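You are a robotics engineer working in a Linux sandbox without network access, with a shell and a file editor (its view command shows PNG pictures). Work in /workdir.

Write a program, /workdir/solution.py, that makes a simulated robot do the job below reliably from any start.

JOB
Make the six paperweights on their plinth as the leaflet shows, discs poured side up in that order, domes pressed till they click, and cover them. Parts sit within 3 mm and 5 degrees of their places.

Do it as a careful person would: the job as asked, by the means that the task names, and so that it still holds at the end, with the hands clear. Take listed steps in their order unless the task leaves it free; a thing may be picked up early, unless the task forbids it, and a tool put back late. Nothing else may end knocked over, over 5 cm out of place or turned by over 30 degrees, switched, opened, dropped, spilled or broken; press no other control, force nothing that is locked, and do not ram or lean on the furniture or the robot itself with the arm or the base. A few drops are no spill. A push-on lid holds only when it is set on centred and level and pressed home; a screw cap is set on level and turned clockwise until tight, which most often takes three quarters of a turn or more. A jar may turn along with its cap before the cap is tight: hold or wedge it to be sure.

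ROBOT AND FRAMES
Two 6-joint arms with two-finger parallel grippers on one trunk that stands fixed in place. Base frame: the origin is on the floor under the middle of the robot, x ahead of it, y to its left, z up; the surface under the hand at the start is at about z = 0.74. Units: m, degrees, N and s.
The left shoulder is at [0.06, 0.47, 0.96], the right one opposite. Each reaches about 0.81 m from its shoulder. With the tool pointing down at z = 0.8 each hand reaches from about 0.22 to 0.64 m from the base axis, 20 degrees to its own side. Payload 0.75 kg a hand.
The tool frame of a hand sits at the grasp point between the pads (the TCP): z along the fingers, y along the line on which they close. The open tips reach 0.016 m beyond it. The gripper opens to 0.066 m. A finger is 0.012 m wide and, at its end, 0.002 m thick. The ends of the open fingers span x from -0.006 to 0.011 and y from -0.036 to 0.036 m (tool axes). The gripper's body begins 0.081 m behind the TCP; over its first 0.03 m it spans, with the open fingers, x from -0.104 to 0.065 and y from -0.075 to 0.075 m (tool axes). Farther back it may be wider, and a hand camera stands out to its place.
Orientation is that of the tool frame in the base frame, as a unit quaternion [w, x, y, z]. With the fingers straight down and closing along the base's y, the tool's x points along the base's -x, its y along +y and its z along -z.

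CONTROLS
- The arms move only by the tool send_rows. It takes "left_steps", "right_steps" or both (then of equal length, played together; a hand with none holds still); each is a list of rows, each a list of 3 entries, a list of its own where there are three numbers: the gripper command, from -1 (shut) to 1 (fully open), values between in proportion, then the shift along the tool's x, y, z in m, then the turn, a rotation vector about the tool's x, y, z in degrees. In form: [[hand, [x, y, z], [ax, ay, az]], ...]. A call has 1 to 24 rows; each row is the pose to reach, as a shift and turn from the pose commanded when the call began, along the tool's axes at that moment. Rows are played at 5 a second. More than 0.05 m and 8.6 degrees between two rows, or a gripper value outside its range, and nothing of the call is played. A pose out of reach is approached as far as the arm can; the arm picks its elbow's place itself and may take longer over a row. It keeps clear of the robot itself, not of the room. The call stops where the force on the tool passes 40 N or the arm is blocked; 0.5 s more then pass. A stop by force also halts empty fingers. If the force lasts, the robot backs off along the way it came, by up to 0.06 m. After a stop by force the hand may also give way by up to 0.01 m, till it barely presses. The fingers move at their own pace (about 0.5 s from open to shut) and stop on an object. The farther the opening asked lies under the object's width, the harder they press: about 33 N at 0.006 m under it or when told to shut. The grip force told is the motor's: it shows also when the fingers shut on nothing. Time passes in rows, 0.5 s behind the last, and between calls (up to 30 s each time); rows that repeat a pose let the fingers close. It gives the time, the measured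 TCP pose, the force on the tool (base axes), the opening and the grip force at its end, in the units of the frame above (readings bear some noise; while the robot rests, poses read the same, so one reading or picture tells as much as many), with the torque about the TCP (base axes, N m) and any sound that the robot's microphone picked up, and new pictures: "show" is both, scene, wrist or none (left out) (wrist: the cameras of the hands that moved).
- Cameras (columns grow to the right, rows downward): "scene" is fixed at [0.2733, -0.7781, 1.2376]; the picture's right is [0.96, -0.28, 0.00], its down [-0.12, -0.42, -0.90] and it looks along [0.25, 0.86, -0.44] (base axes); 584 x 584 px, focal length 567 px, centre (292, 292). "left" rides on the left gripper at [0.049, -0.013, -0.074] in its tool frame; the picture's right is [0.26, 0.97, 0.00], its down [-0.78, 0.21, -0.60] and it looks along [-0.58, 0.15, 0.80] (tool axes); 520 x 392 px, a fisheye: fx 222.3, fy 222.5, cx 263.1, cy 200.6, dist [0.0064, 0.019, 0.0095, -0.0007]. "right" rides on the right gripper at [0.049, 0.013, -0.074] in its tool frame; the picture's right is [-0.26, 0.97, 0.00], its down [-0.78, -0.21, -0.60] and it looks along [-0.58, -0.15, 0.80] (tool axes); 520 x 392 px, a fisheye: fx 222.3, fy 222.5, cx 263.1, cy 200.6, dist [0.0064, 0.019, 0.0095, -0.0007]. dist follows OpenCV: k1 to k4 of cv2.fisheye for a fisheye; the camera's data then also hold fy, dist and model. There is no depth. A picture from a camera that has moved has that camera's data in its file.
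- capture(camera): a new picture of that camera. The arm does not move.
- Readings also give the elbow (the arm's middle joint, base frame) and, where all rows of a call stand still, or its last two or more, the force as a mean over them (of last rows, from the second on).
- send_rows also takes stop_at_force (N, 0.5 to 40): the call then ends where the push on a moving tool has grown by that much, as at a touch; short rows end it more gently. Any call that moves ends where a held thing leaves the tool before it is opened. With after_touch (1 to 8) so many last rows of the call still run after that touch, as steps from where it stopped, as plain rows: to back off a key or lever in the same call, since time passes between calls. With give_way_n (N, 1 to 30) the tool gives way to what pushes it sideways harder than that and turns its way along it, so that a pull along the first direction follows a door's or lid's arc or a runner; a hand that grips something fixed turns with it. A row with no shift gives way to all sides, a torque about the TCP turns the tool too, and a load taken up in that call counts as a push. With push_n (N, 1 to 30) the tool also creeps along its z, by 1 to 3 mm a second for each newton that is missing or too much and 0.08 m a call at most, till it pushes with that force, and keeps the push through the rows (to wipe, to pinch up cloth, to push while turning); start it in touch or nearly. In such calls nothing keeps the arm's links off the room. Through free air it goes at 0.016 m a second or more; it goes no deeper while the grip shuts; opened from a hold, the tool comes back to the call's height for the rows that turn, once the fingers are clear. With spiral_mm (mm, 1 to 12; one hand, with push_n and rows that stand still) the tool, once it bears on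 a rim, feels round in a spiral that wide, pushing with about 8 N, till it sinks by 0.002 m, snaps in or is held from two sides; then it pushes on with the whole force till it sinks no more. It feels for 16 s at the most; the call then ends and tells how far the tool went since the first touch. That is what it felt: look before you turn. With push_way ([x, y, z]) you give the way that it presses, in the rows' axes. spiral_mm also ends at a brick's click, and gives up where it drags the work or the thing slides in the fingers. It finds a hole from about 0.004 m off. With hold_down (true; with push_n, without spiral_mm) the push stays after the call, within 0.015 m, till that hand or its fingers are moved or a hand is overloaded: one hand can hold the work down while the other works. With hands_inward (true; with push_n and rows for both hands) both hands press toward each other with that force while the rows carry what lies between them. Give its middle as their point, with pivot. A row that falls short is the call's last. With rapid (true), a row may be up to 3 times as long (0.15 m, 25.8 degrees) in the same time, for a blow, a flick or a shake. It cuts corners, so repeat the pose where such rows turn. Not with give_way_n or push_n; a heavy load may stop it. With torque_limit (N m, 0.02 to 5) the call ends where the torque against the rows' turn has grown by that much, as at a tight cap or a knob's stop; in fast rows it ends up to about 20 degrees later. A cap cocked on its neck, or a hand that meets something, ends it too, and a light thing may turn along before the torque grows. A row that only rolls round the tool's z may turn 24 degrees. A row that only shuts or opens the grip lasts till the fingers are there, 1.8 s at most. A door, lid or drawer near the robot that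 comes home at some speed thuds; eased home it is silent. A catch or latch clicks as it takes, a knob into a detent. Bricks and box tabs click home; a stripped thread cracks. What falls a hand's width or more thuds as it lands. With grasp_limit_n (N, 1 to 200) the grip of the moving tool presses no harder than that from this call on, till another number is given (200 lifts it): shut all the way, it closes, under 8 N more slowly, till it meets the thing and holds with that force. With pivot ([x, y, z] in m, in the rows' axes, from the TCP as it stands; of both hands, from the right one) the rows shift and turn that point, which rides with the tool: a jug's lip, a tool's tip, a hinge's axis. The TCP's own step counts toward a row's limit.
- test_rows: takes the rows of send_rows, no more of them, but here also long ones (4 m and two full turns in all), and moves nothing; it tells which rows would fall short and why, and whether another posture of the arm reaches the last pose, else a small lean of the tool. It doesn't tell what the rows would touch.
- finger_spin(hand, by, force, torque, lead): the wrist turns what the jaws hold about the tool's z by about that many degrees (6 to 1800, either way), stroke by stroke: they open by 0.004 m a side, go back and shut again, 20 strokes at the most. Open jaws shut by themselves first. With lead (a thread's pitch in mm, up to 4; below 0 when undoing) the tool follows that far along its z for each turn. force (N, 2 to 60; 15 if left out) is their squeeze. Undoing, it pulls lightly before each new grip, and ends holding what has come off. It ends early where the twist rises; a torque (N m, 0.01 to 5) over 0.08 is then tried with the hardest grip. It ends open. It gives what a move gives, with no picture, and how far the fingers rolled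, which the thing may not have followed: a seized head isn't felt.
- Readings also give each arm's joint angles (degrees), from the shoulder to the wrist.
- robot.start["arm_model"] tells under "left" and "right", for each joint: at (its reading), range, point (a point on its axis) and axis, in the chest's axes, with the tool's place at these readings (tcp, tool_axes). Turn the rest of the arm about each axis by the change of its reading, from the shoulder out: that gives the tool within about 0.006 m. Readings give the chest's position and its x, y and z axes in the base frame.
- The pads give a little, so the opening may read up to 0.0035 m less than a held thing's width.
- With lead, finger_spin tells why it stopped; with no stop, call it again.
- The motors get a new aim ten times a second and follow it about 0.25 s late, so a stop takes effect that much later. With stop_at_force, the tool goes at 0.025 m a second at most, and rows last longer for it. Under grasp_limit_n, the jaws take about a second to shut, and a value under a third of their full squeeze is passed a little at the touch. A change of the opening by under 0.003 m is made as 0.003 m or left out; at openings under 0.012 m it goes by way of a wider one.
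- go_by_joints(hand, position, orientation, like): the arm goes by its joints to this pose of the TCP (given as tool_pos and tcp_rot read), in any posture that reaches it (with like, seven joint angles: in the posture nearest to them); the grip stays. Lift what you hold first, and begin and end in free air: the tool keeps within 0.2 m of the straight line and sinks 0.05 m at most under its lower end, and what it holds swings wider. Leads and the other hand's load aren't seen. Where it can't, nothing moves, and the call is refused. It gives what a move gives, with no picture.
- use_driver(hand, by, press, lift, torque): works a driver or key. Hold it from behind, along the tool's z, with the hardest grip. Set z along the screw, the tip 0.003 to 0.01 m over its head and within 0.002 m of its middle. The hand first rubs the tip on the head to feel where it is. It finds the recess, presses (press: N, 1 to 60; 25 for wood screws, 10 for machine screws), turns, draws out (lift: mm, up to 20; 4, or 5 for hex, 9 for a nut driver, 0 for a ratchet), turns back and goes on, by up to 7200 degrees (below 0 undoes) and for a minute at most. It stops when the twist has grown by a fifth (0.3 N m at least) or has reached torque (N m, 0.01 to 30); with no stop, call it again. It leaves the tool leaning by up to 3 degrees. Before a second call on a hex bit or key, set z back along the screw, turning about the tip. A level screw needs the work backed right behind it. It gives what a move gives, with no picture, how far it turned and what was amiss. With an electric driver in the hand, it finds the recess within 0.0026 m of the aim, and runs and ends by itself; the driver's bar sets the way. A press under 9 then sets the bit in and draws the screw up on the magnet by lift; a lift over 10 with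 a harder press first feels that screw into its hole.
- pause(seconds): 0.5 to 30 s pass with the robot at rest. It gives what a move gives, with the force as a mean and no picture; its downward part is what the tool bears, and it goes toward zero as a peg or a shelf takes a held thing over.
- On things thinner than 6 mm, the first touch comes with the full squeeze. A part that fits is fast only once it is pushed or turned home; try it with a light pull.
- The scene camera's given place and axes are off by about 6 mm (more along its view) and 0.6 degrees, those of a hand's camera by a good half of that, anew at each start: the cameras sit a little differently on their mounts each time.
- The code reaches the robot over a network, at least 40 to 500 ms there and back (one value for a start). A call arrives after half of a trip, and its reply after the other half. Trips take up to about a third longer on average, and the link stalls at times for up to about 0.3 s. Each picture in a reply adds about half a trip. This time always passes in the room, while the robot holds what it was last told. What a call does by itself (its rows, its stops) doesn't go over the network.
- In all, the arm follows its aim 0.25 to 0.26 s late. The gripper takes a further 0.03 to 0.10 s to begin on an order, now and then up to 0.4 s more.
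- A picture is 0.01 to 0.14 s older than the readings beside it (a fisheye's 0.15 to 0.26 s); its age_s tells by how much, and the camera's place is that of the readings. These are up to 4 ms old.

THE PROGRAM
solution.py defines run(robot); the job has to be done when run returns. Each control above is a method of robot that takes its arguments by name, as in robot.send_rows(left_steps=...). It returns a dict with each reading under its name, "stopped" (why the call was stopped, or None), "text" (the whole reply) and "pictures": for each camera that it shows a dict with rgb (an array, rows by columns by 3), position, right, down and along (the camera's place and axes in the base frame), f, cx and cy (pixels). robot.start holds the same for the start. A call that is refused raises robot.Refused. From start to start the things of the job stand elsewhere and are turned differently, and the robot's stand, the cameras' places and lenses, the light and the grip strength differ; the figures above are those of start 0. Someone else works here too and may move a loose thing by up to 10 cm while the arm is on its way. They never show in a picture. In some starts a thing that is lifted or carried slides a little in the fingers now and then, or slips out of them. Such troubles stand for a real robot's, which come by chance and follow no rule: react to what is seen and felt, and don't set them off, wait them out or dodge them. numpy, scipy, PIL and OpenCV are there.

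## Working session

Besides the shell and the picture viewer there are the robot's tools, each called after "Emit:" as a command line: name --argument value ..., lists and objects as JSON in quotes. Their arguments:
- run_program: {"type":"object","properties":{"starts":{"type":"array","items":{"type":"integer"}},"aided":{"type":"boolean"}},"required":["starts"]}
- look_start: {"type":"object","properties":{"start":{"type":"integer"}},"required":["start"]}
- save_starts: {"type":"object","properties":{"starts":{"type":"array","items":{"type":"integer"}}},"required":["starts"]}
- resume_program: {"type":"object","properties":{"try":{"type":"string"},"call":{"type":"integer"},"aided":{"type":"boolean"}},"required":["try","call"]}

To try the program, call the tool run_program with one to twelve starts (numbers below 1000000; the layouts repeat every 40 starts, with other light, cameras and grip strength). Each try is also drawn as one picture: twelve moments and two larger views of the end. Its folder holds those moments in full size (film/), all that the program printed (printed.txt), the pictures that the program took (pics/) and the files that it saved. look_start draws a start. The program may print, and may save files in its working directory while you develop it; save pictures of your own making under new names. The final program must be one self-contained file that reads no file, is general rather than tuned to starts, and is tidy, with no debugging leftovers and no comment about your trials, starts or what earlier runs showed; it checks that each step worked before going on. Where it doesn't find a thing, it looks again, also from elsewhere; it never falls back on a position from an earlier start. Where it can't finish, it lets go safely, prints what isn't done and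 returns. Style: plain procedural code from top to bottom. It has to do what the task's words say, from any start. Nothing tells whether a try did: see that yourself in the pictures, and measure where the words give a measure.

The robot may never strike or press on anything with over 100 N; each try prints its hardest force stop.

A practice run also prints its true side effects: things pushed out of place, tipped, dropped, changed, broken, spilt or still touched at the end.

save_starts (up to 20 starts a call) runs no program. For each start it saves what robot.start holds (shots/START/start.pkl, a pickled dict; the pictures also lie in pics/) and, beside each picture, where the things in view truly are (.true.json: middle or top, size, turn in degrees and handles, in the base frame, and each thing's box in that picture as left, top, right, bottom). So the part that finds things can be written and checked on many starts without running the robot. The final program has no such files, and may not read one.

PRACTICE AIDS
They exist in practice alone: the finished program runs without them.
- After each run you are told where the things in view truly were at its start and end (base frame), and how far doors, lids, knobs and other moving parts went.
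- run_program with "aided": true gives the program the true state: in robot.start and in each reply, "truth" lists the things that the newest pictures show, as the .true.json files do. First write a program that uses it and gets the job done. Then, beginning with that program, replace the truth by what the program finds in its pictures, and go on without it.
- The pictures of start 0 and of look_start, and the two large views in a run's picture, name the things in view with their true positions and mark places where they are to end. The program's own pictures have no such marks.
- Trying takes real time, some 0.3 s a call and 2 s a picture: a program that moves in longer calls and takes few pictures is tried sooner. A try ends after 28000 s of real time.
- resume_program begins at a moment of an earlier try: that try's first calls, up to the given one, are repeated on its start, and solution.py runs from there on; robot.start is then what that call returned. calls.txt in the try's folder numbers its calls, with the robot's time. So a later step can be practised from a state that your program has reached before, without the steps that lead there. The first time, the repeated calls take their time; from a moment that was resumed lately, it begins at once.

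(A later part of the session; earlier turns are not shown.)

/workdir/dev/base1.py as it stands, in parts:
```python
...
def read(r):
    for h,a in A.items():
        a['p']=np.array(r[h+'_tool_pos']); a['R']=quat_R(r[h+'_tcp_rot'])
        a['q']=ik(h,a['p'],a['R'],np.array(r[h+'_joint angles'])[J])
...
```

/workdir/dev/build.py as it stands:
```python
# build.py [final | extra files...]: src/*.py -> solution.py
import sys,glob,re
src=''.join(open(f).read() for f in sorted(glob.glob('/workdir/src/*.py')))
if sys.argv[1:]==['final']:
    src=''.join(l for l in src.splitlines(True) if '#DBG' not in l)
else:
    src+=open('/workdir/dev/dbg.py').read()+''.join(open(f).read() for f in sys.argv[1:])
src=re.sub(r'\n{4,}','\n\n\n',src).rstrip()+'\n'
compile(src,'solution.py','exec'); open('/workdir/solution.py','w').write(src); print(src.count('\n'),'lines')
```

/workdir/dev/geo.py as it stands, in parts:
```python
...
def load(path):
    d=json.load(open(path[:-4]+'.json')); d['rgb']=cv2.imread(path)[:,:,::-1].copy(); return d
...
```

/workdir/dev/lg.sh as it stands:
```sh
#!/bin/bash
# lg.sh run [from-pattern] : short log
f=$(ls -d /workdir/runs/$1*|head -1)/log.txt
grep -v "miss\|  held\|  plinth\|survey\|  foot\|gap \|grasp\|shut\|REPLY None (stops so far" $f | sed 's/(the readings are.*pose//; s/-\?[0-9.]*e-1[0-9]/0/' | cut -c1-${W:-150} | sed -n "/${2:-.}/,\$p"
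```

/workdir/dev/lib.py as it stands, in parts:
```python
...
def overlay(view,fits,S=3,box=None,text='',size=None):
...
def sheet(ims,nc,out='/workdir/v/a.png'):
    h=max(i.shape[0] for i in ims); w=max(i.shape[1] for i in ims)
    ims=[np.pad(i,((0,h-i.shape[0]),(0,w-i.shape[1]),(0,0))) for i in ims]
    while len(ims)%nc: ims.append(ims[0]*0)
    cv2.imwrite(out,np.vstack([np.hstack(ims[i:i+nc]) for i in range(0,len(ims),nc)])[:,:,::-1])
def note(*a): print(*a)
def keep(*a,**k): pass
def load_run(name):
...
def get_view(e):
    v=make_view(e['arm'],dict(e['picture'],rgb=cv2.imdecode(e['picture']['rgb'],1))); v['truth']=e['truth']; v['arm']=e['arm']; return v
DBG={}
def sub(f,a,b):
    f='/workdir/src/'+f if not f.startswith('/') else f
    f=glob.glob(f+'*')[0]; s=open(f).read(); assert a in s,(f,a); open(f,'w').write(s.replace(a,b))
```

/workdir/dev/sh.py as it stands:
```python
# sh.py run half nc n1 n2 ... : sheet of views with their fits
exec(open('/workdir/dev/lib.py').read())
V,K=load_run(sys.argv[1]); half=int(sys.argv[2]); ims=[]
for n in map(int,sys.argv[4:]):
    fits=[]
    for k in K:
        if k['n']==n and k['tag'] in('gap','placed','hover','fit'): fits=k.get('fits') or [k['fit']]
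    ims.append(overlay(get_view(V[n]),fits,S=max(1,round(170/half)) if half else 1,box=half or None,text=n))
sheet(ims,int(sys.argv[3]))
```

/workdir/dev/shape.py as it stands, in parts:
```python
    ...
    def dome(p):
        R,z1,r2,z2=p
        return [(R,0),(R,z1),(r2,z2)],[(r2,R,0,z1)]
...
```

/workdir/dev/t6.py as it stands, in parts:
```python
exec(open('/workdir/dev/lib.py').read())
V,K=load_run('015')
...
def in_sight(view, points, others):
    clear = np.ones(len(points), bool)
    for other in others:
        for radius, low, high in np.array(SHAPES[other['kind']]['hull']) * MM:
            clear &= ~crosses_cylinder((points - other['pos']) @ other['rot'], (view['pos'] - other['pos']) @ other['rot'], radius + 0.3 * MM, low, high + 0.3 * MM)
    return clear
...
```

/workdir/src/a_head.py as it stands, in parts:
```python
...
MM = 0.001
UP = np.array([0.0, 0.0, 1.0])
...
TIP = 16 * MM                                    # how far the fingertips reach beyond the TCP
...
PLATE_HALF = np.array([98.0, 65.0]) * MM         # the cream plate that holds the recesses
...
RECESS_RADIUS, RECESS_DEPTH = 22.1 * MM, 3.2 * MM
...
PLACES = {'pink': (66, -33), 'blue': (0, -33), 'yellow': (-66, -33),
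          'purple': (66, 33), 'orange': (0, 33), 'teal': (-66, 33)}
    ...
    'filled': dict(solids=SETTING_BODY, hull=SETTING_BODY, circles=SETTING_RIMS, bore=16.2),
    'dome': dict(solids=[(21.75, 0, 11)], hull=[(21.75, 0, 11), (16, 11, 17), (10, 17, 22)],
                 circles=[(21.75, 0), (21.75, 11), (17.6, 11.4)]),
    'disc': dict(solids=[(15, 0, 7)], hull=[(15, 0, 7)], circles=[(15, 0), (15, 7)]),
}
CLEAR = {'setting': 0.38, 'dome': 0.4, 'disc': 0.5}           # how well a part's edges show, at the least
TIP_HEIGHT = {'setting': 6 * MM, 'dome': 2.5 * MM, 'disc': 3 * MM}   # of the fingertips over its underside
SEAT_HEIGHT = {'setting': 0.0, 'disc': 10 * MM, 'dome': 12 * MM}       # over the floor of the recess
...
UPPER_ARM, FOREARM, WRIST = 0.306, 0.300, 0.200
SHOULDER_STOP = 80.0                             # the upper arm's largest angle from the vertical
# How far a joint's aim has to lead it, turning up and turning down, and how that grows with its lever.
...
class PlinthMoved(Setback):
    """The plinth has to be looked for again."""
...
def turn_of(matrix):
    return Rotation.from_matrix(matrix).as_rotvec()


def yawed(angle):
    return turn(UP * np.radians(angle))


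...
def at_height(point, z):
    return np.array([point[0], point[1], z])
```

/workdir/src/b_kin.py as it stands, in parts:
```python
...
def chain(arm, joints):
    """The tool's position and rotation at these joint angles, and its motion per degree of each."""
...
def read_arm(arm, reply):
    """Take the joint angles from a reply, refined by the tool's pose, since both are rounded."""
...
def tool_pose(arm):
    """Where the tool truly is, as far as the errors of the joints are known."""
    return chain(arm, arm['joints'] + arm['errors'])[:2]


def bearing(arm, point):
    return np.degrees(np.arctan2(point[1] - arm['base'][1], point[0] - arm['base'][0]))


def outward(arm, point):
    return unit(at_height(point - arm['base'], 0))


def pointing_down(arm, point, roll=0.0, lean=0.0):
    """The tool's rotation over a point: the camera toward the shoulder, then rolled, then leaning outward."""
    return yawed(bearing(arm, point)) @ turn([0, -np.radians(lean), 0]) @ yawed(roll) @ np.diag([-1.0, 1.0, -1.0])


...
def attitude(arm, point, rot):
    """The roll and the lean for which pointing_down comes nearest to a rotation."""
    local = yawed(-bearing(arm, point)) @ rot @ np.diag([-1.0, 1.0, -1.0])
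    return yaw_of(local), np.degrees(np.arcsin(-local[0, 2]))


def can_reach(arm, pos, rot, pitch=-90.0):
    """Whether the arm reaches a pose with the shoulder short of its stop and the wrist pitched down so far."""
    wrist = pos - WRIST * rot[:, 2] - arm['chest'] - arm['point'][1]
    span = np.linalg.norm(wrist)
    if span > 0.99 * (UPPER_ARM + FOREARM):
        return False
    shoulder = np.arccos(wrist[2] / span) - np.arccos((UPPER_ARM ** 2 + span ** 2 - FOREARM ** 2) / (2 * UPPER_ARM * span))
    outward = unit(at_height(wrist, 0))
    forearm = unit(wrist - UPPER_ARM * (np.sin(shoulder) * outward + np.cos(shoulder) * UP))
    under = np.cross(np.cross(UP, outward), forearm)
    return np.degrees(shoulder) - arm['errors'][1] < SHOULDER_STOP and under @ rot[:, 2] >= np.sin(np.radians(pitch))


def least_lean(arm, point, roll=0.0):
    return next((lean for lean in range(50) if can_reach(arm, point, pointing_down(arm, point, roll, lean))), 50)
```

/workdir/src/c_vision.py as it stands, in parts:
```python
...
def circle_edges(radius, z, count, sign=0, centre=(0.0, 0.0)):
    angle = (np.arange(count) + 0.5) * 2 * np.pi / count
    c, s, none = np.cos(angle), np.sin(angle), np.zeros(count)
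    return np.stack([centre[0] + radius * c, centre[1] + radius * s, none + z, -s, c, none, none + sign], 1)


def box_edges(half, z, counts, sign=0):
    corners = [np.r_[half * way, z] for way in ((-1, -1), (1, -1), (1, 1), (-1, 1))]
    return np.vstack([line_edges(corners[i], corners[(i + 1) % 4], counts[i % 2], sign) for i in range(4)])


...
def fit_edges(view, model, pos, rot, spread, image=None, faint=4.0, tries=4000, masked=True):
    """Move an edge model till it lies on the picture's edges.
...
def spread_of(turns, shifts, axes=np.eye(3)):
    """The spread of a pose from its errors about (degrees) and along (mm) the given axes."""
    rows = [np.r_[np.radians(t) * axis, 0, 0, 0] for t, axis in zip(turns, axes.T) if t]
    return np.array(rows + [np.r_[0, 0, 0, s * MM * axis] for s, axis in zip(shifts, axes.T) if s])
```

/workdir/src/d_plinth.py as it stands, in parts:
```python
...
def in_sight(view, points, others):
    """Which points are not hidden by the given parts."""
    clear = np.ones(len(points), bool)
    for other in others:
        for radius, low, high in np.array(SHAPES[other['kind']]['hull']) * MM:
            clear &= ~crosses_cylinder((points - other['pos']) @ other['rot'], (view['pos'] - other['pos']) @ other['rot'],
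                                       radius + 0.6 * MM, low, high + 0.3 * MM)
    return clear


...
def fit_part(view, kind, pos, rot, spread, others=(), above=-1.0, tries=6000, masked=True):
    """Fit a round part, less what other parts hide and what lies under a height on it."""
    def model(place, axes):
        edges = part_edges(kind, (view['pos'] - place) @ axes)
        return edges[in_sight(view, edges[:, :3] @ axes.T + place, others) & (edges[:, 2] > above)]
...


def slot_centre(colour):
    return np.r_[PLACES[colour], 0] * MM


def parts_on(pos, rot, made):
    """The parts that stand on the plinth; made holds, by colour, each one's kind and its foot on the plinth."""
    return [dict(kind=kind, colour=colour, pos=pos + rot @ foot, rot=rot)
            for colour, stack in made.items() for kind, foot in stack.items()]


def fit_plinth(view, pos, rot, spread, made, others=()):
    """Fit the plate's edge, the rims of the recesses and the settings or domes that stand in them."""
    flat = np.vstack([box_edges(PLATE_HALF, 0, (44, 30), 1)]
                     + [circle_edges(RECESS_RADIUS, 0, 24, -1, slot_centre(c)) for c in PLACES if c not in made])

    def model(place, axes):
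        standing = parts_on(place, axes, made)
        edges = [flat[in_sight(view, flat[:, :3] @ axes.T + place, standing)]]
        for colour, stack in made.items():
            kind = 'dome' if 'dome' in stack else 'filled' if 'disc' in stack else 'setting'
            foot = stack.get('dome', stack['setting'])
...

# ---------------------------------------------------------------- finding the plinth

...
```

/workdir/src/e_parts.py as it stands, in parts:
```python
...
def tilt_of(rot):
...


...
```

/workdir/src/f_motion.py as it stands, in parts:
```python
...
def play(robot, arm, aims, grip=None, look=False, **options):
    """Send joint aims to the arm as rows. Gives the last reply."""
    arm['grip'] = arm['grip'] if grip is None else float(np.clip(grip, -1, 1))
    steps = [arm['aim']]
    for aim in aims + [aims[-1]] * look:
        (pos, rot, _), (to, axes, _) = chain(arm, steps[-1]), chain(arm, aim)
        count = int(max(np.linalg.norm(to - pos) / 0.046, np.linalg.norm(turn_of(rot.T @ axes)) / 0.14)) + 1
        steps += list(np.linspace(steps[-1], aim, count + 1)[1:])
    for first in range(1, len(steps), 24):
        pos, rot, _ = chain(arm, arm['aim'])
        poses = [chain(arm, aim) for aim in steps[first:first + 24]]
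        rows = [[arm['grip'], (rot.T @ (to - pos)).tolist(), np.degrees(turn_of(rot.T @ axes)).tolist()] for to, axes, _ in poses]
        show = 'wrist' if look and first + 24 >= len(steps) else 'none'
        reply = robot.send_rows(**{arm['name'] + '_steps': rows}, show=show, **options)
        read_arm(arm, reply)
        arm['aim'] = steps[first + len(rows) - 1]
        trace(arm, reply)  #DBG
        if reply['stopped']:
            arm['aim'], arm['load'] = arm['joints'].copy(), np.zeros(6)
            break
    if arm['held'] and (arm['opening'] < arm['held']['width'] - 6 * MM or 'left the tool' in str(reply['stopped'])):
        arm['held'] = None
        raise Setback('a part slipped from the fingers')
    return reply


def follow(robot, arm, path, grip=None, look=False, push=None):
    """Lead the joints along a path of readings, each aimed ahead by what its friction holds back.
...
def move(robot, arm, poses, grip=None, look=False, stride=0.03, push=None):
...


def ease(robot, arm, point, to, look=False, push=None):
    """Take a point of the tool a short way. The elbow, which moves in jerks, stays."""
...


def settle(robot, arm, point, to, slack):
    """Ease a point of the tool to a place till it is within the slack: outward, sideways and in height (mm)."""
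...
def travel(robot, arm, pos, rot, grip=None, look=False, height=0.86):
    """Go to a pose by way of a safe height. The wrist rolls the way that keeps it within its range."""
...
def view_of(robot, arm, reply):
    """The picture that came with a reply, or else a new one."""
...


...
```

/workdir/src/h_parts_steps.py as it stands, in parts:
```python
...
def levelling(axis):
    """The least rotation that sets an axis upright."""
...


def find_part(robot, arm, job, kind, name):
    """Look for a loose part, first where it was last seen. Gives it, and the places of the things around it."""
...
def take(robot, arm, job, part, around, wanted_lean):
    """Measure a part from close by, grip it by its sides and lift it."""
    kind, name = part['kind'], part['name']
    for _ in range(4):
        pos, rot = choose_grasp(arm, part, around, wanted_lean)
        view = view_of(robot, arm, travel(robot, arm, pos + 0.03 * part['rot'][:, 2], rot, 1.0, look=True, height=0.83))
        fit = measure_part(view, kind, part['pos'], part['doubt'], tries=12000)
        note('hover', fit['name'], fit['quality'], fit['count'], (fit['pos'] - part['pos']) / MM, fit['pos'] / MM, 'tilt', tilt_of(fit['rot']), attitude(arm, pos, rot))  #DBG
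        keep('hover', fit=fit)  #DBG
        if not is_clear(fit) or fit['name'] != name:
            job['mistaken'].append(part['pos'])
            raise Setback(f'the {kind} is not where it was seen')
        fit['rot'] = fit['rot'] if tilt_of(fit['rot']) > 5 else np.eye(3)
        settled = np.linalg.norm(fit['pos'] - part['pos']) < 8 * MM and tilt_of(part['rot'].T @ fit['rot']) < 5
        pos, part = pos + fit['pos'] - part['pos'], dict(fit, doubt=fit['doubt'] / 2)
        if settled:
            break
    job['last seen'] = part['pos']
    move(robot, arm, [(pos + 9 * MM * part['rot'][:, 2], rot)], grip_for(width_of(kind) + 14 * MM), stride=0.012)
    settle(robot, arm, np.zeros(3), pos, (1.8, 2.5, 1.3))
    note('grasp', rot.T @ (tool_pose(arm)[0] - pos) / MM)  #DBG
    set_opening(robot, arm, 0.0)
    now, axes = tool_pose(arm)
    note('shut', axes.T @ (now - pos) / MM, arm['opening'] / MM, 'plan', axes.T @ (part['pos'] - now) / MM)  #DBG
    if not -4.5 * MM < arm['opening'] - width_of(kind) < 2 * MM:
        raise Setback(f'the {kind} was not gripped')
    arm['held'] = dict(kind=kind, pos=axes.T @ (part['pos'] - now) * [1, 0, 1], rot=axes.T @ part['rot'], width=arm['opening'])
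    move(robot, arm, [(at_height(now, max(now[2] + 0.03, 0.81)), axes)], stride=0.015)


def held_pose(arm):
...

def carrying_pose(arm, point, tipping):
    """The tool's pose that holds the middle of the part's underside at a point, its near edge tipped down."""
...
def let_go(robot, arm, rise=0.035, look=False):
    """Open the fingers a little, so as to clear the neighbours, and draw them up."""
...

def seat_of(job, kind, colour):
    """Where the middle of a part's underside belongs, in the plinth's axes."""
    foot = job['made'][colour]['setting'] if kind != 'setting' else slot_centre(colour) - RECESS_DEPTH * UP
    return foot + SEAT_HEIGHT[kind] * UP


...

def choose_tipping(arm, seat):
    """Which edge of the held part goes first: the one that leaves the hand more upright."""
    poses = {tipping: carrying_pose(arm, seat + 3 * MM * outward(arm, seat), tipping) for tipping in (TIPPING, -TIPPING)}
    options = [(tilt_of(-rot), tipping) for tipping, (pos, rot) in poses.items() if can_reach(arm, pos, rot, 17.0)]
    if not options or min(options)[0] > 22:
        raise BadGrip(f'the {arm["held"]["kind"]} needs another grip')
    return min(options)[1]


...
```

View /workdir/v/a.png

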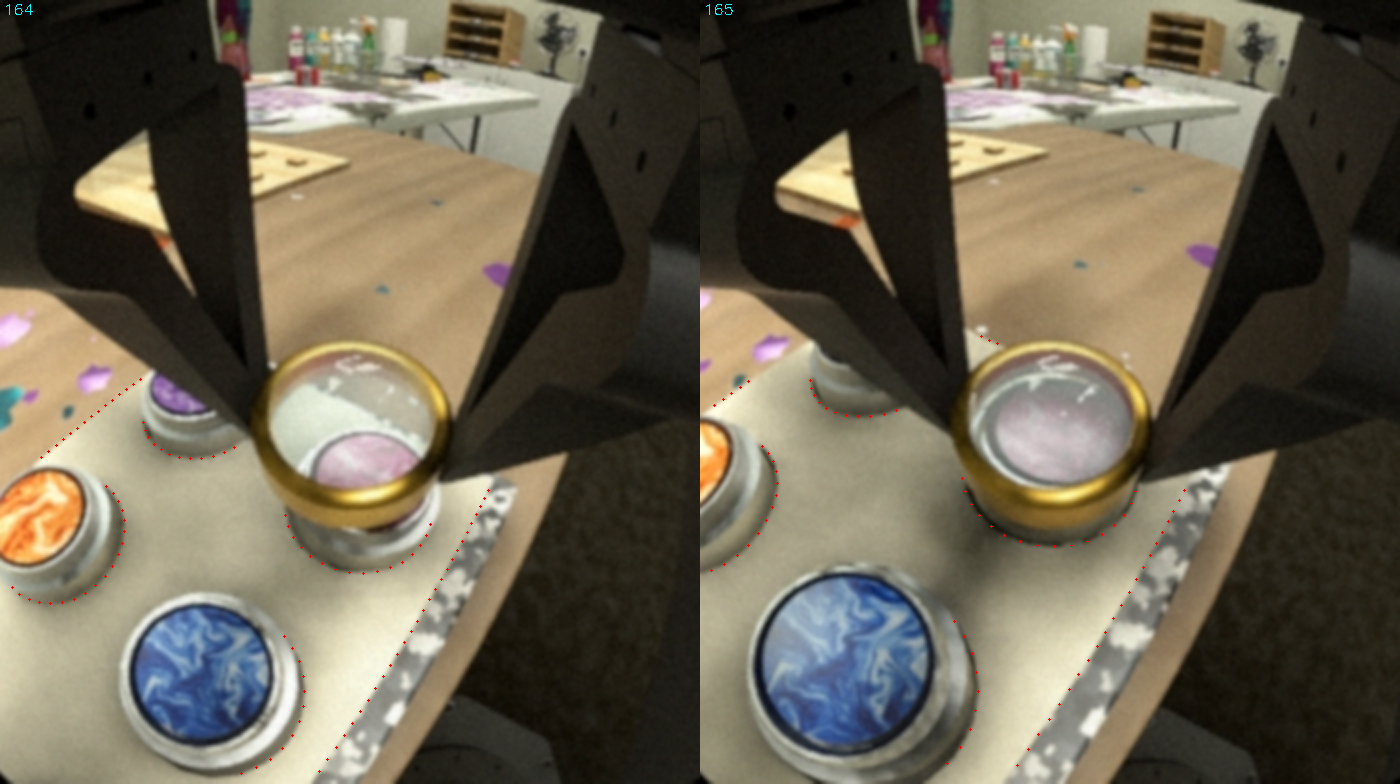

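```bash
cd /workdir; cat > /tmp/e.py <<'E'
exec(open('/workdir/dev/lib.py').read())
s=open('/workdir/src/d_plinth.py').read()
a=s.index('def parts_on'); b=s.index('# ---------------------------------------------------------------- finding the plinth')
s=s[:a]+'''def parts_on(pos, rot, made):
    """The parts that stand on the plinth; made lists, by colour, the kinds that are in place."""
    return [dict(kind=kind, colour=colour, pos=pos + rot @ (slot_centre(colour) + (SEAT_HEIGHT[kind] - RECESS_DEPTH) * UP), rot=rot)
            for colour, kinds in made.items() for kind in kinds if kind != 'disc']


def fit_plinth(view, pos, rot, spread, made, others=()):
    """Fit the plate's edge and the rims of the recesses, less what the parts hide."""
    edges = np.vstack([box_edges(PLATE_HALF, 0, (56, 38), 1)] + [circle_edges(RECESS_RADIUS, 0, 36, -1, slot_centre(c)) for c in PLACES])

    def model(place, axes):
        return edges[in_sight(view, edges[:, :3] @ axes.T + place, parts_on(place, axes, made) + list(others))]
    return fit_edges(view, model, pos, rot, spread, view['image'].min(2), faint=5.0, tries=16000)


'''+s[b:]
s=s.replace("radius + 0.6 * MM, low, high + 0.3 * MM","radius + 0.3 * MM, low, high + 0.3 * MM")
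open('/workdir/src/d_plinth.py','w').write(s)
sub('a_head',"hull=[(21.75, 0, 11),","hull=[(21.6, 0, 11),")
E
python3 /tmp/e.py; cat > dev/t7.py <<'E'
exec(open('/workdir/dev/lib.py').read())
V,K=load_run('015')
ST=[k for k in K if k['tag']=='state']
ims=[]
for k in K:
    if k['tag']!='placed': continue
    n=k['n']; v=get_view(V[n]); a=v['arm']; st=[s for s in ST if s['n']<n][-1]; kind,colour=st['kind'],st['colour']
    made={c:list(m) for c,m in st['job']['made'].items()}; made.setdefault(colour,[]).append(kind)
    p=fit_plinth(v,*a['plinth'],spread_of([.7,.7,.8],[2.5,2.5,1.5]),made)
    foot=p['pos']+p['rot']@(slot_centre(colour)-RECESS_DEPTH*UP); others=[q for q in parts_on(p['pos'],p['rot'],made) if q['colour']!=colour]
    out=[]
    def show(f,seat): return '%.2f %d %s t%.1f'%(f['quality'],f['count'],(f['pos']-seat)@p['rot']/MM,tilt_of(p['rot'].T@f['rot']))
    if kind=='setting':
        for sp in (([0,0,0],[1,1,0]),([0,0,0],[1,1,1.5]),([4,4,0],[1.5,1.5,1.5])):
            f=fit_part(v,kind,foot,p['rot'],spread_of(*sp),others,above=RECESS_DEPTH,tries=16000); out.append(show(f,foot))
            if sp[1][2]==0: ims.append(overlay(v,[f],S=3,box=55,text=n))
    else:
        seat=foot+10*MM*UP
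        for sp in (([0,0,0],[1.3,1.3,0]),([0,0,0],[1.3,1.3,1.5]),([8,8,0],[2,2,3])):
            f=fit_part(v,kind,seat,p['rot'],spread_of(*sp),others,above=6.5*MM,tries=16000); out.append(show(f,seat))
            if sp[1][2]==0: ims.append(overlay(v,[f],S=3,box=55,text=n))
        for sp in (([0,0,0],[1,1,0]),([0,0,0],[1,1,1.5])):
            f=fit_part(v,'filled',foot,p['rot'],spread_of(*sp),others,above=RECESS_DEPTH,tries=16000); out.append(show(f,foot))
    print(n,kind,colour,'%.2f'%p['quality'],' | '.join(out))
sheet(ims,4)
E
python3 dev/t7.py
```

```text
20 setting pink 0.64 0.49 173 [-1.24 -0.12  0.  ] t0.0 | 0.49 173 [-1.14  0.01 -0.24] t0.0 | 0.51 171 [-1.55 -0.09  0.34] t1.0
27 setting blue 0.69 0.52 171 [-0.96 -0.29  0.  ] t0.0 | 0.53 171 [-1.11 -0.37  0.22] t0.0 | 0.53 171 [-1.41 -0.45  0.36] t1.2
36 setting yellow 0.69 0.45 183 [ 0.86  0.82 -0.  ] t0.0 | 0.47 182 [0.71 0.7  0.8 ] t0.0 | 0.52 178 [0.21 0.36 1.31] t2.9
45 setting purple 0.57 0.56 170 [-1.41 -0.7   0.  ] t0.0 | 0.55 170 [-1.24 -0.64 -0.32] t0.0 | 0.57 170 [-1.58 -1.03  0.13] t0.9
51 setting orange 0.65 0.51 170 [0.74 0.69 0.  ] t0.0 | 0.51 170 [0.69 0.58 0.21] t0.0 | 0.53 168 [0.34 0.3  0.34] t1.4
59 setting teal 0.68 0.44 185 [ 1.08  0.72 -0.  ] t0.0 | 0.45 184 [0.81 0.67 0.79] t0.0 | 0.51 182 [0.11 0.65 0.94] t3.9
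86 disc pink 0.72 0.46 44 [-0.3   0.27  0.  ] t0.0 | 0.83 44 [ 0.52 -0.84 -1.64] t0.0 | 0.82 44 [ 0.9  -1.24 -1.04] t2.0 | 0.51 150 [ 1.27 -1.51 -0.01] t0.0 | 0.51 150 [ 1.2  -1.56 -0.02] t0.0
109 disc blue 0.72 0.57 44 [ 1.17  1.12 -0.01] t0.0 | 0.74 44 [ 0.73  1.63 -1.44] t0.0 | 0.77 44 [ 0.92  1.6  -1.3 ] t1.4 | 0.47 150 [ 1.37  0.82 -0.01] t0.0 | 0.50 150 [1.55 0.68 0.58] t0.0
116 disc yellow 0.73 0.72 44 [0.05 0.95 0.  ] t0.0 | 0.86 44 [-0.31  1.21 -0.81] t0.0 | 0.89 44 [-0.27  1.27 -1.13] t1.3 | 0.46 150 [ 0.92  0.7  -0.  ] t0.0 | 0.49 150 [1.1  0.48 0.95] t0.0
123 disc purple 0.70 0.49 44 [ 0.32  0.86 -0.  ] t0.0 | 0.73 44 [-0.44  0.84 -1.82] t0.0 | 0.74 44 [-0.45  0.59 -2.27] t2.3 | 0.56 149 [ 0.44 -0.8  -0.  ] t0.0 | 0.55 149 [ 0.5  -0.84  0.37] t0.0
133 disc orange 0.65 0.68 44 [-0.81 -0.05  0.  ] t0.0 | 0.81 44 [-0.97  0.17 -1.49] t0.0 | 0.81 44 [-0.63 -0.34 -0.18] t3.9 | 0.54 151 [-0.5  -0.34  0.  ] t0.0 | 0.59 151 [-0.48 -0.49  0.89] t0.0
159 disc teal 0.68 0.73 44 [ 0.55 -0.99 -0.01] t0.0 | 0.85 44 [ 0.07 -0.59 -1.17] t0.0 | 0.84 44 [-0.02 -0.52 -1.37] t0.1 | 0.47 151 [ 0.9  -1.5  -0.02] t0.0 | 0.50 151 [ 1.12 -1.57  0.68] t0.0
```

View /workdir/v/a.png

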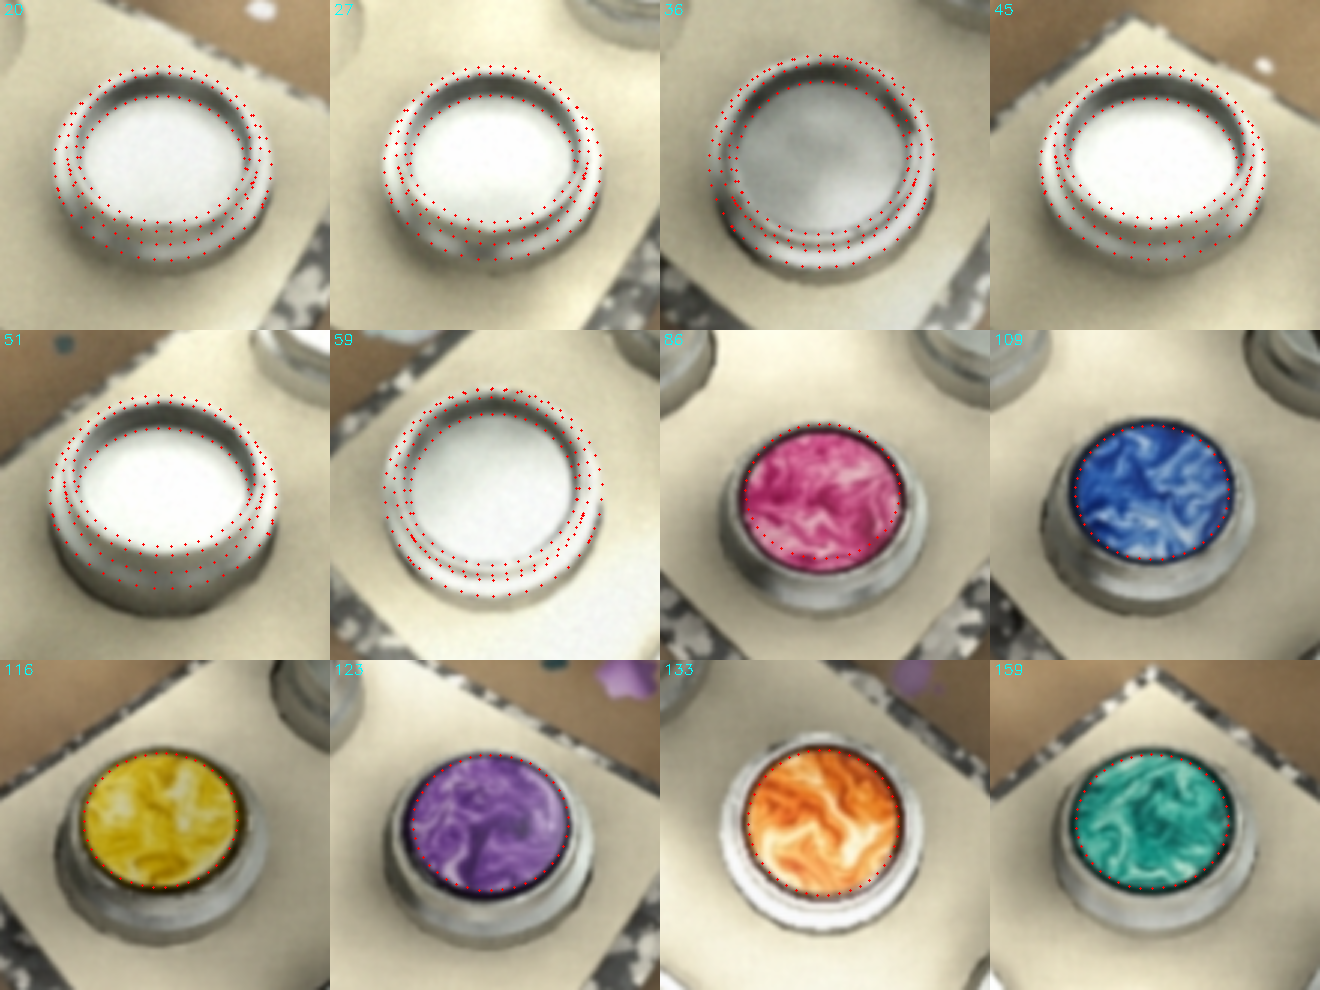

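```bash
cd /workdir; cat > /tmp/p.py <<'E'
exec(open('/workdir/dev/lib.py').read())
import re
V,K=load_run('015'); A={e['arm']['name']:e['arm'] for e in V.values()}; a=A['left']
def ratio(arm,j):
    pos,rot,_=chain(arm,j); return np.linalg.norm(pos-WRIST*rot[:,2]-arm['chest']-arm['point'][1])/(UPPER_ARM+FOREARM)
L=open('/workdir/runs/015_start3/log.txt').read().split('\n')
M=[k for k in K if k['tag']=='move']; i=0; F=None; D=[]
for l in L:
    if 'REPLY' in l: F=np.array(list(map(float,re.findall(r'\(([^()]*)\)$',l)[0].split()))); st='stopped' in l
    if '   miss' in l:
        k=M[i]; i+=1
        if F is not None: D.append((ratio(A[k['hand']],k['joints']),ratio(A[k['hand']],k['aim']),np.linalg.norm(F),st,k['hand']=='left'))
        F=None
D=np.array(D)
for h in (1,0):
  for lo,hi in ((0,.8),(.8,.9),(.9,.93),(.93,.95),(.95,.96),(.96,.97),(.97,.98),(.98,.99),(.99,1.1)):
    s=D[(D[:,0]>=lo)&(D[:,0]<hi)&(D[:,4]==h)]
    if len(s): print(h,lo,hi,len(s),'F mean %.0f max %.0f stops %d'%(s[:,2].mean(),s[:,2].max(),s[:,3].sum()))
print(a['errors'],A['right']['errors'],a['point'][1],a['chest'])
src=open('/workdir/src/b_kin.py').read()
for lim in (.99,.97,.96,.95):
    exec(src.replace('0.99 *','%f *'%lim))
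    print(lim,[least_lean(a,at_height(a['base']+[r,0,0],.77)) for r in (.56,.58,.6,.62,.65,.68,.7,.71,.72,.73)])
E
python3 /tmp/p.py
```

```text
1 0 0.8 17 F mean 7 max 11 stops 0
1 0.8 0.9 34 F mean 10 max 22 stops 0
1 0.9 0.93 14 F mean 14 max 26 stops 0
1 0.96 0.97 5 F mean 16 max 27 stops 0
1 0.97 0.98 11 F mean 14 max 30 stops 0
1 0.98 0.99 18 F mean 17 max 35 stops 3
1 0.99 1.1 12 F mean 18 max 31 stops 9
0 0 0.8 72 F mean 7 max 17 stops 0
0 0.8 0.9 56 F mean 10 max 18 stops 0
0 0.9 0.93 12 F mean 7 max 18 stops 0
0 0.93 0.95 27 F mean 13 max 21 stops 0
0 0.95 0.96 4 F mean 15 max 21 stops 0
0 0.96 0.97 2 F mean 12 max 15 stops 0
0 0.97 0.98 3 F mean 10 max 15 stops 0
[ 0.   -0.34  1.07 -4.67  1.05 -2.58] [ 0.    0.03 -0.61  1.51 -0.28 -1.67] [0.06 0.47 0.  ] [ 0.   -0.    0.96]
0.99 [0, 0, 1, 7, 16, 26, 34, 38, 43, 50]
0.97 [0, 0, 4, 10, 19, 28, 35, 38, 43, 50]
0.96 [0, 0, 6, 12, 20, 30, 37, 41, 45, 50]
0.95 [0, 2, 7, 13, 22, 32, 39, 43, 48, 50]
```

```bash
cd /workdir
cat > /tmp/e.py <<'E'
exec(open('/workdir/dev/lib.py').read())
sub('b_kin',"span > 0.99 * (UPPER_ARM + FOREARM)","span > STRETCH * (UPPER_ARM + FOREARM)")
sub('a_head',"SHOULDER_STOP =","STRETCH = 0.962                                  # beyond it, the joints' friction reads as a hard push\nSHOULDER_STOP =")
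sub('a_head',"circles=[(15, 0), (15, 7)]","circles=[(14.8, 0), (14.8, 7)]")
sub('a_head',"'disc': 3 * MM}","'disc': 4 * MM}")
sub('f_motion',"[aims[-1]] * look:","[aims[-1]] * 2 * look:")
sub('h_parts',"pos, (1.8, 2.5, 1.3))","pos, (2.0, 2.5, 1.0 if kind == 'disc' else 1.5))")
s=open('/workdir/src/h_parts_steps.py').read()
a=s.index('def seat_of'); b=s.index('def choose_tipping')
s=s[:a]+'''def seat_of(arm, job, kind, colour):
    """Where the middle of a part's underside belongs."""
    pos, rot = arm['plinth']
    return pos + rot @ job['feet'].get(colour, slot_centre(colour)) + (SEAT_HEIGHT[kind] - RECESS_DEPTH) * UP


def refit_plinth(view, arm, job, others=()):
    """Correct the plinth's pose, as this arm knows it, by a picture from close by."""
    fit = fit_plinth(view, *arm['plinth'], spread_of([0.5, 0.5, 0.8], [2.5, 2.5, 1.5]), job['made'], others)
    note('   plinth', fit['quality'], fit['count'], (fit['pos'] - arm['plinth'][0]) / MM, 'tilt', tilt_of(fit['rot']))  #DBG
    if fit['quality'] < 0.42 or fit['count'] < 40:
        raise PlinthMoved('the plinth is not where it was seen')
    arm['plinth'] = (fit['pos'], fit['rot'])
    return fit  #DBG


def sight_held(view, arm):
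    """Measure how the part sits in the fingers."""
    kind, pos, rot = arm['held']['kind'], view['tool_pos'], view['tool_rot']
    fit = fit_part(view, kind, *held_pose(arm), spread_of([1, 4, 0], [2, 0.7, 2], rot), masked=False)
    if fit['quality'] < CLEAR[kind]:
        fit = fit_part(view, kind, *held_pose(arm), spread_of([2, 15, 0], [4, 1, 4], rot), tries=16000, masked=False)
    note('   held', fit['quality'], fit['count'], rot.T @ (fit['pos'] - pos) / MM, 'tilt', np.degrees(turn_of(levelling(fit['rot'][:, 2]))) @ rot)  #DBG
    arm['held'].update(pos=rot.T @ (fit['pos'] - pos), rot=rot.T @ fit['rot'])
    return fit


def sight_seat(robot, arm, job, colour, reply):
    """Measure the held part and the plinth in one picture. Gives the part's seat."""
    view = view_of(robot, arm, reply)
    fit = sight_held(view, arm)
    plinth = refit_plinth(view, arm, job, [fit])
    seat = seat_of(arm, job, fit['kind'], colour)
    note('gap', fit['kind'], colour, (fit['pos'] - seat) @ yawed(bearing(arm, seat)) / MM)  #DBG
    keep('gap', fits=[fit, plinth], gap=(fit['pos'] - seat) @ yawed(bearing(arm, seat)) / MM)  #DBG
    return seat


'''+s[b:]
open('/workdir/src/h_parts_steps.py','w').write(s)
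E
python3 /tmp/e.py; cat > dev/res.py <<'E'
def load_state(name,call):
    with open('/workdir/runs/%s/views.pkl'%name,'rb') as f:
        while True:
            e=pickle.load(f)
            if e.get('tag')=='state' and e['call']==call: break
    DBG['arms']=e['arms']; DBG['call']=call
    return e
def resume(robot,name,call):
    e=load_state(name,call); arms,job=e['arms'],e['job']
    for a in arms.values(): read_arm(a,robot.start)
    if 'feet' not in job: job['feet']={c:at_height(m['setting'],0) for c,m in job['made'].items()}; job['made']={c:list(m) for c,m in job['made'].items()}
    return arms,job
E
cat > dev/exp15.py <<'E'
def where(arm,seat): return (held_pose(arm)[0]-seat)@yawed(bearing(arm,seat))/MM, tilt_of(held_pose(arm)[1])
def see_dome(robot,arm,job,colour,tag):
    seat=seat_of(arm,job,'dome',colour); rot=pointing_down(arm,seat,0,14)
    view=view_of(robot,arm,move(robot,arm,[(seat+0.062*UP+0.012*outward(arm,seat),rot)],1.0,look=True,stride=.012))
    made=dict(job['made']); made[colour]=['setting','disc','dome']
    p=fit_plinth(view,*arm['plinth'],spread_of([0.5,0.5,0.8],[2.5,2.5,1.5]),made); arm['plinth']=(p['pos'],p['rot']); seat=seat_of(arm,job,'dome',colour)
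    f=fit_part(view,'dome',seat+2*MM*UP,np.eye(3),spread_of([4,4,0],[2,2,3]),tries=16000)
    note('SEE',tag,p['quality'],f['quality'],(f['pos']-seat)@yawed(bearing(arm,seat))/MM,np.degrees(turn_of(levelling(f['rot'][:,2])))@yawed(bearing(arm,seat)))
    keep('fit',fits=[f,p]); return f
def run(robot):
    arms,job=resume(robot,'015_start3',380); arm=arms['left']
    job['feet']=dict(pink=[1.25,-1.5],blue=[1.4,.8],yellow=[.9,.7],purple=[.45,-.8],orange=[-.5,-.35],teal=[.9,-1.5])
    job['feet']={c:slot_centre(c)+np.r_[f,0]*MM for c,f in job['feet'].items()}
    for colour,tipping in (('yellow',10),('blue',0),('teal',10)):
        job['mistaken']=[]; job.pop('last seen',0)
        part,around=find_part(robot,arm,job,'dome','dome'); take(robot,arm,job,part,around,0)
        seat=seat_of(arm,job,'dome',colour); way=outward(arm,seat)*np.sign(tipping)
        seat=sight_seat(robot,arm,job,colour,travel(robot,arm,*carrying_pose(arm,seat-3*MM*way+26*MM*UP,tipping),look=True,height=.835))
        start=seat-3*MM*way+14*MM*UP
        move(robot,arm,[carrying_pose(arm,start,tipping)],stride=.006); settle(robot,arm,arm['held']['pos'],start,(2 if tipping else 1,1,3))
        note('START',where(arm,seat),attitude(arm,*tool_pose(arm)))
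        for a,z in ((-3,4),(-3,1),(0,0),(3,-1),(6,-2)) if tipping else ((0,5),(0,2),(0,-1),(0,-4)):
            r=ease(robot,arm,arm['held']['pos'],seat+a*MM*way+z*MM*UP,look=True,push=0*UP)
            note('STEP',(a,z),where(arm,seat),r['left_contact_force']); s2=sight_seat(robot,arm,job,colour,r)
        let_go(robot,arm); f=see_dome(robot,arm,job,colour,'released')
        top=f['pos']+f['rot'][:,2]*22*MM; tip=np.array([3.8*MM,0,TIP]); rot=pointing_down(arm,top,0,least_lean(arm,top+.016*UP))
        move(robot,arm,[(top+10*MM*UP-rot@tip,rot)],-1.0,stride=.008); settle(robot,arm,tip,top+5*MM*UP,(1,1,3))
        def tipat(): p,r=tool_pose(arm); return (p+r@tip-seat)@yawed(bearing(arm,seat))/MM
        r=ease(robot,arm,tip,top-2*MM*UP,look=True,push=0*UP); view_of(robot,arm,r); note('TOUCH',tipat(),r['left_contact_force'])
        j0=arm['joints'].copy()
        for force in (4,8,12,16,20,24,28):
            r=follow(robot,arm,[arm['joints']]*4,push=-force*UP); note('PRESS',force,tipat(),arm['joints']-j0,r['left_contact_force'])
            if 'click' in r['text'] or r['stopped']: break
        view_of(robot,arm,r)
        follow(robot,arm,[arm['joints']]*3,push=0*UP); note('EASED',tipat())
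        p,rot=tool_pose(arm); move(robot,arm,[(p+.02*UP,rot)],stride=.008)
        see_dome(robot,arm,job,colour,'pressed'); job['made'][colour].append('dome')
    keep('state', arms=arms, job=job, kind='end', colour='', call=DBG['call'])
E
python3 dev/build.py dev/res.py dev/exp15.py; sed -n '378,382p' runs/015_start3/calls.txt | cut -c1-150
```

```text
1191 lines
378 889.9 s send_rows
379 895.9 s send_rows
380 896.9 s send_rows
381 900.3 s send_rows
382 903.9 s send_rows
```

Emit:
resume_program --try "015_start3" --call 380

```text
start 3: the program ran to its end; ended at 1120 s after 107 calls; force stops 4, the hardest at 42 N; side effects: none; picture: runs/016_start3/film.png
truly, at the start (base frame, m): slate plinth middle [0.592, -0.038, 0.752], turned -76.0 degrees; metal setting middle [0.517, 0.219, 0.758], turned 16.0 degrees; teal poured disc middle [0.54, -0.357, 0.759], turned -90.0 degrees; metal setting middle [0.553, 0.152, 0.758], turned -90.0 degrees; orange poured disc middle [0.598, -0.357, 0.759], turned -90.0 degrees; metal setting middle [0.604, 0.218, 0.758], turned 24.0 degrees; purple poured disc middle [0.54, -0.233, 0.759], turned -90.0 degrees; metal setting middle [0.625, 0.152, 0.758], turned -90.0 degrees; yellow poured disc middle [0.598, -0.295, 0.759], turned -90.0 degrees; metal setting middle [0.697, 0.224, 0.758], turned -90.0 degrees; blue poured disc middle [0.598, -0.233, 0.759], turned -90.0 degrees; metal setting middle [0.697, 0.152, 0.758], turned -90.0 degrees; pink poured disc middle [0.54, -0.295, 0.759], turned -90.0 degrees; clear cover middle [0.723, -0.295, 0.784], turned -90.0 degrees; glass dome middle [0.52, 0.394, 0.758], turned -5.0 degrees; glass dome middle [0.519, 0.306, 0.76], turned -139.0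 degrees
truly, at the end (base frame, m): slate plinth middle [0.305, -0.013, 0.752], turned -87.0 degrees; metal setting middle [0.274, -0.081, 0.77], turned -30.0 degrees; teal poured disc middle [0.336, 0.053, 0.775], turned -45.0 degrees; metal setting middle [0.273, -0.015, 0.77], turned -125.0 degrees; orange poured disc middle [0.337, -0.01, 0.775], turned -42.0 degrees; metal setting middle [0.27, 0.051, 0.77], turned -16.0 degrees; purple poured disc middle [0.341, -0.077, 0.775], turned -1.0 degrees; metal setting middle [0.34, -0.077, 0.77], turned -124.0 degrees; yellow poured disc middle [0.27, 0.052, 0.775], turned -41.0 degrees; metal setting middle [0.337, -0.01, 0.77], turned -130.0 degrees; blue poured disc middle [0.273, -0.016, 0.775], turned -38.0 degrees; metal setting middle [0.336, 0.054, 0.77], turned -121.0 degrees; pink poured disc middle [0.273, -0.082, 0.775], turned -50.0 degrees; clear cover middle [0.723, -0.295, 0.784], turned -90.0 degrees; glass dome middle [0.27, 0.051, 0.784], turned -36.0 degrees; glass dome middle [0.518, 0.303, 0.76], turned -139.0 degrees
```

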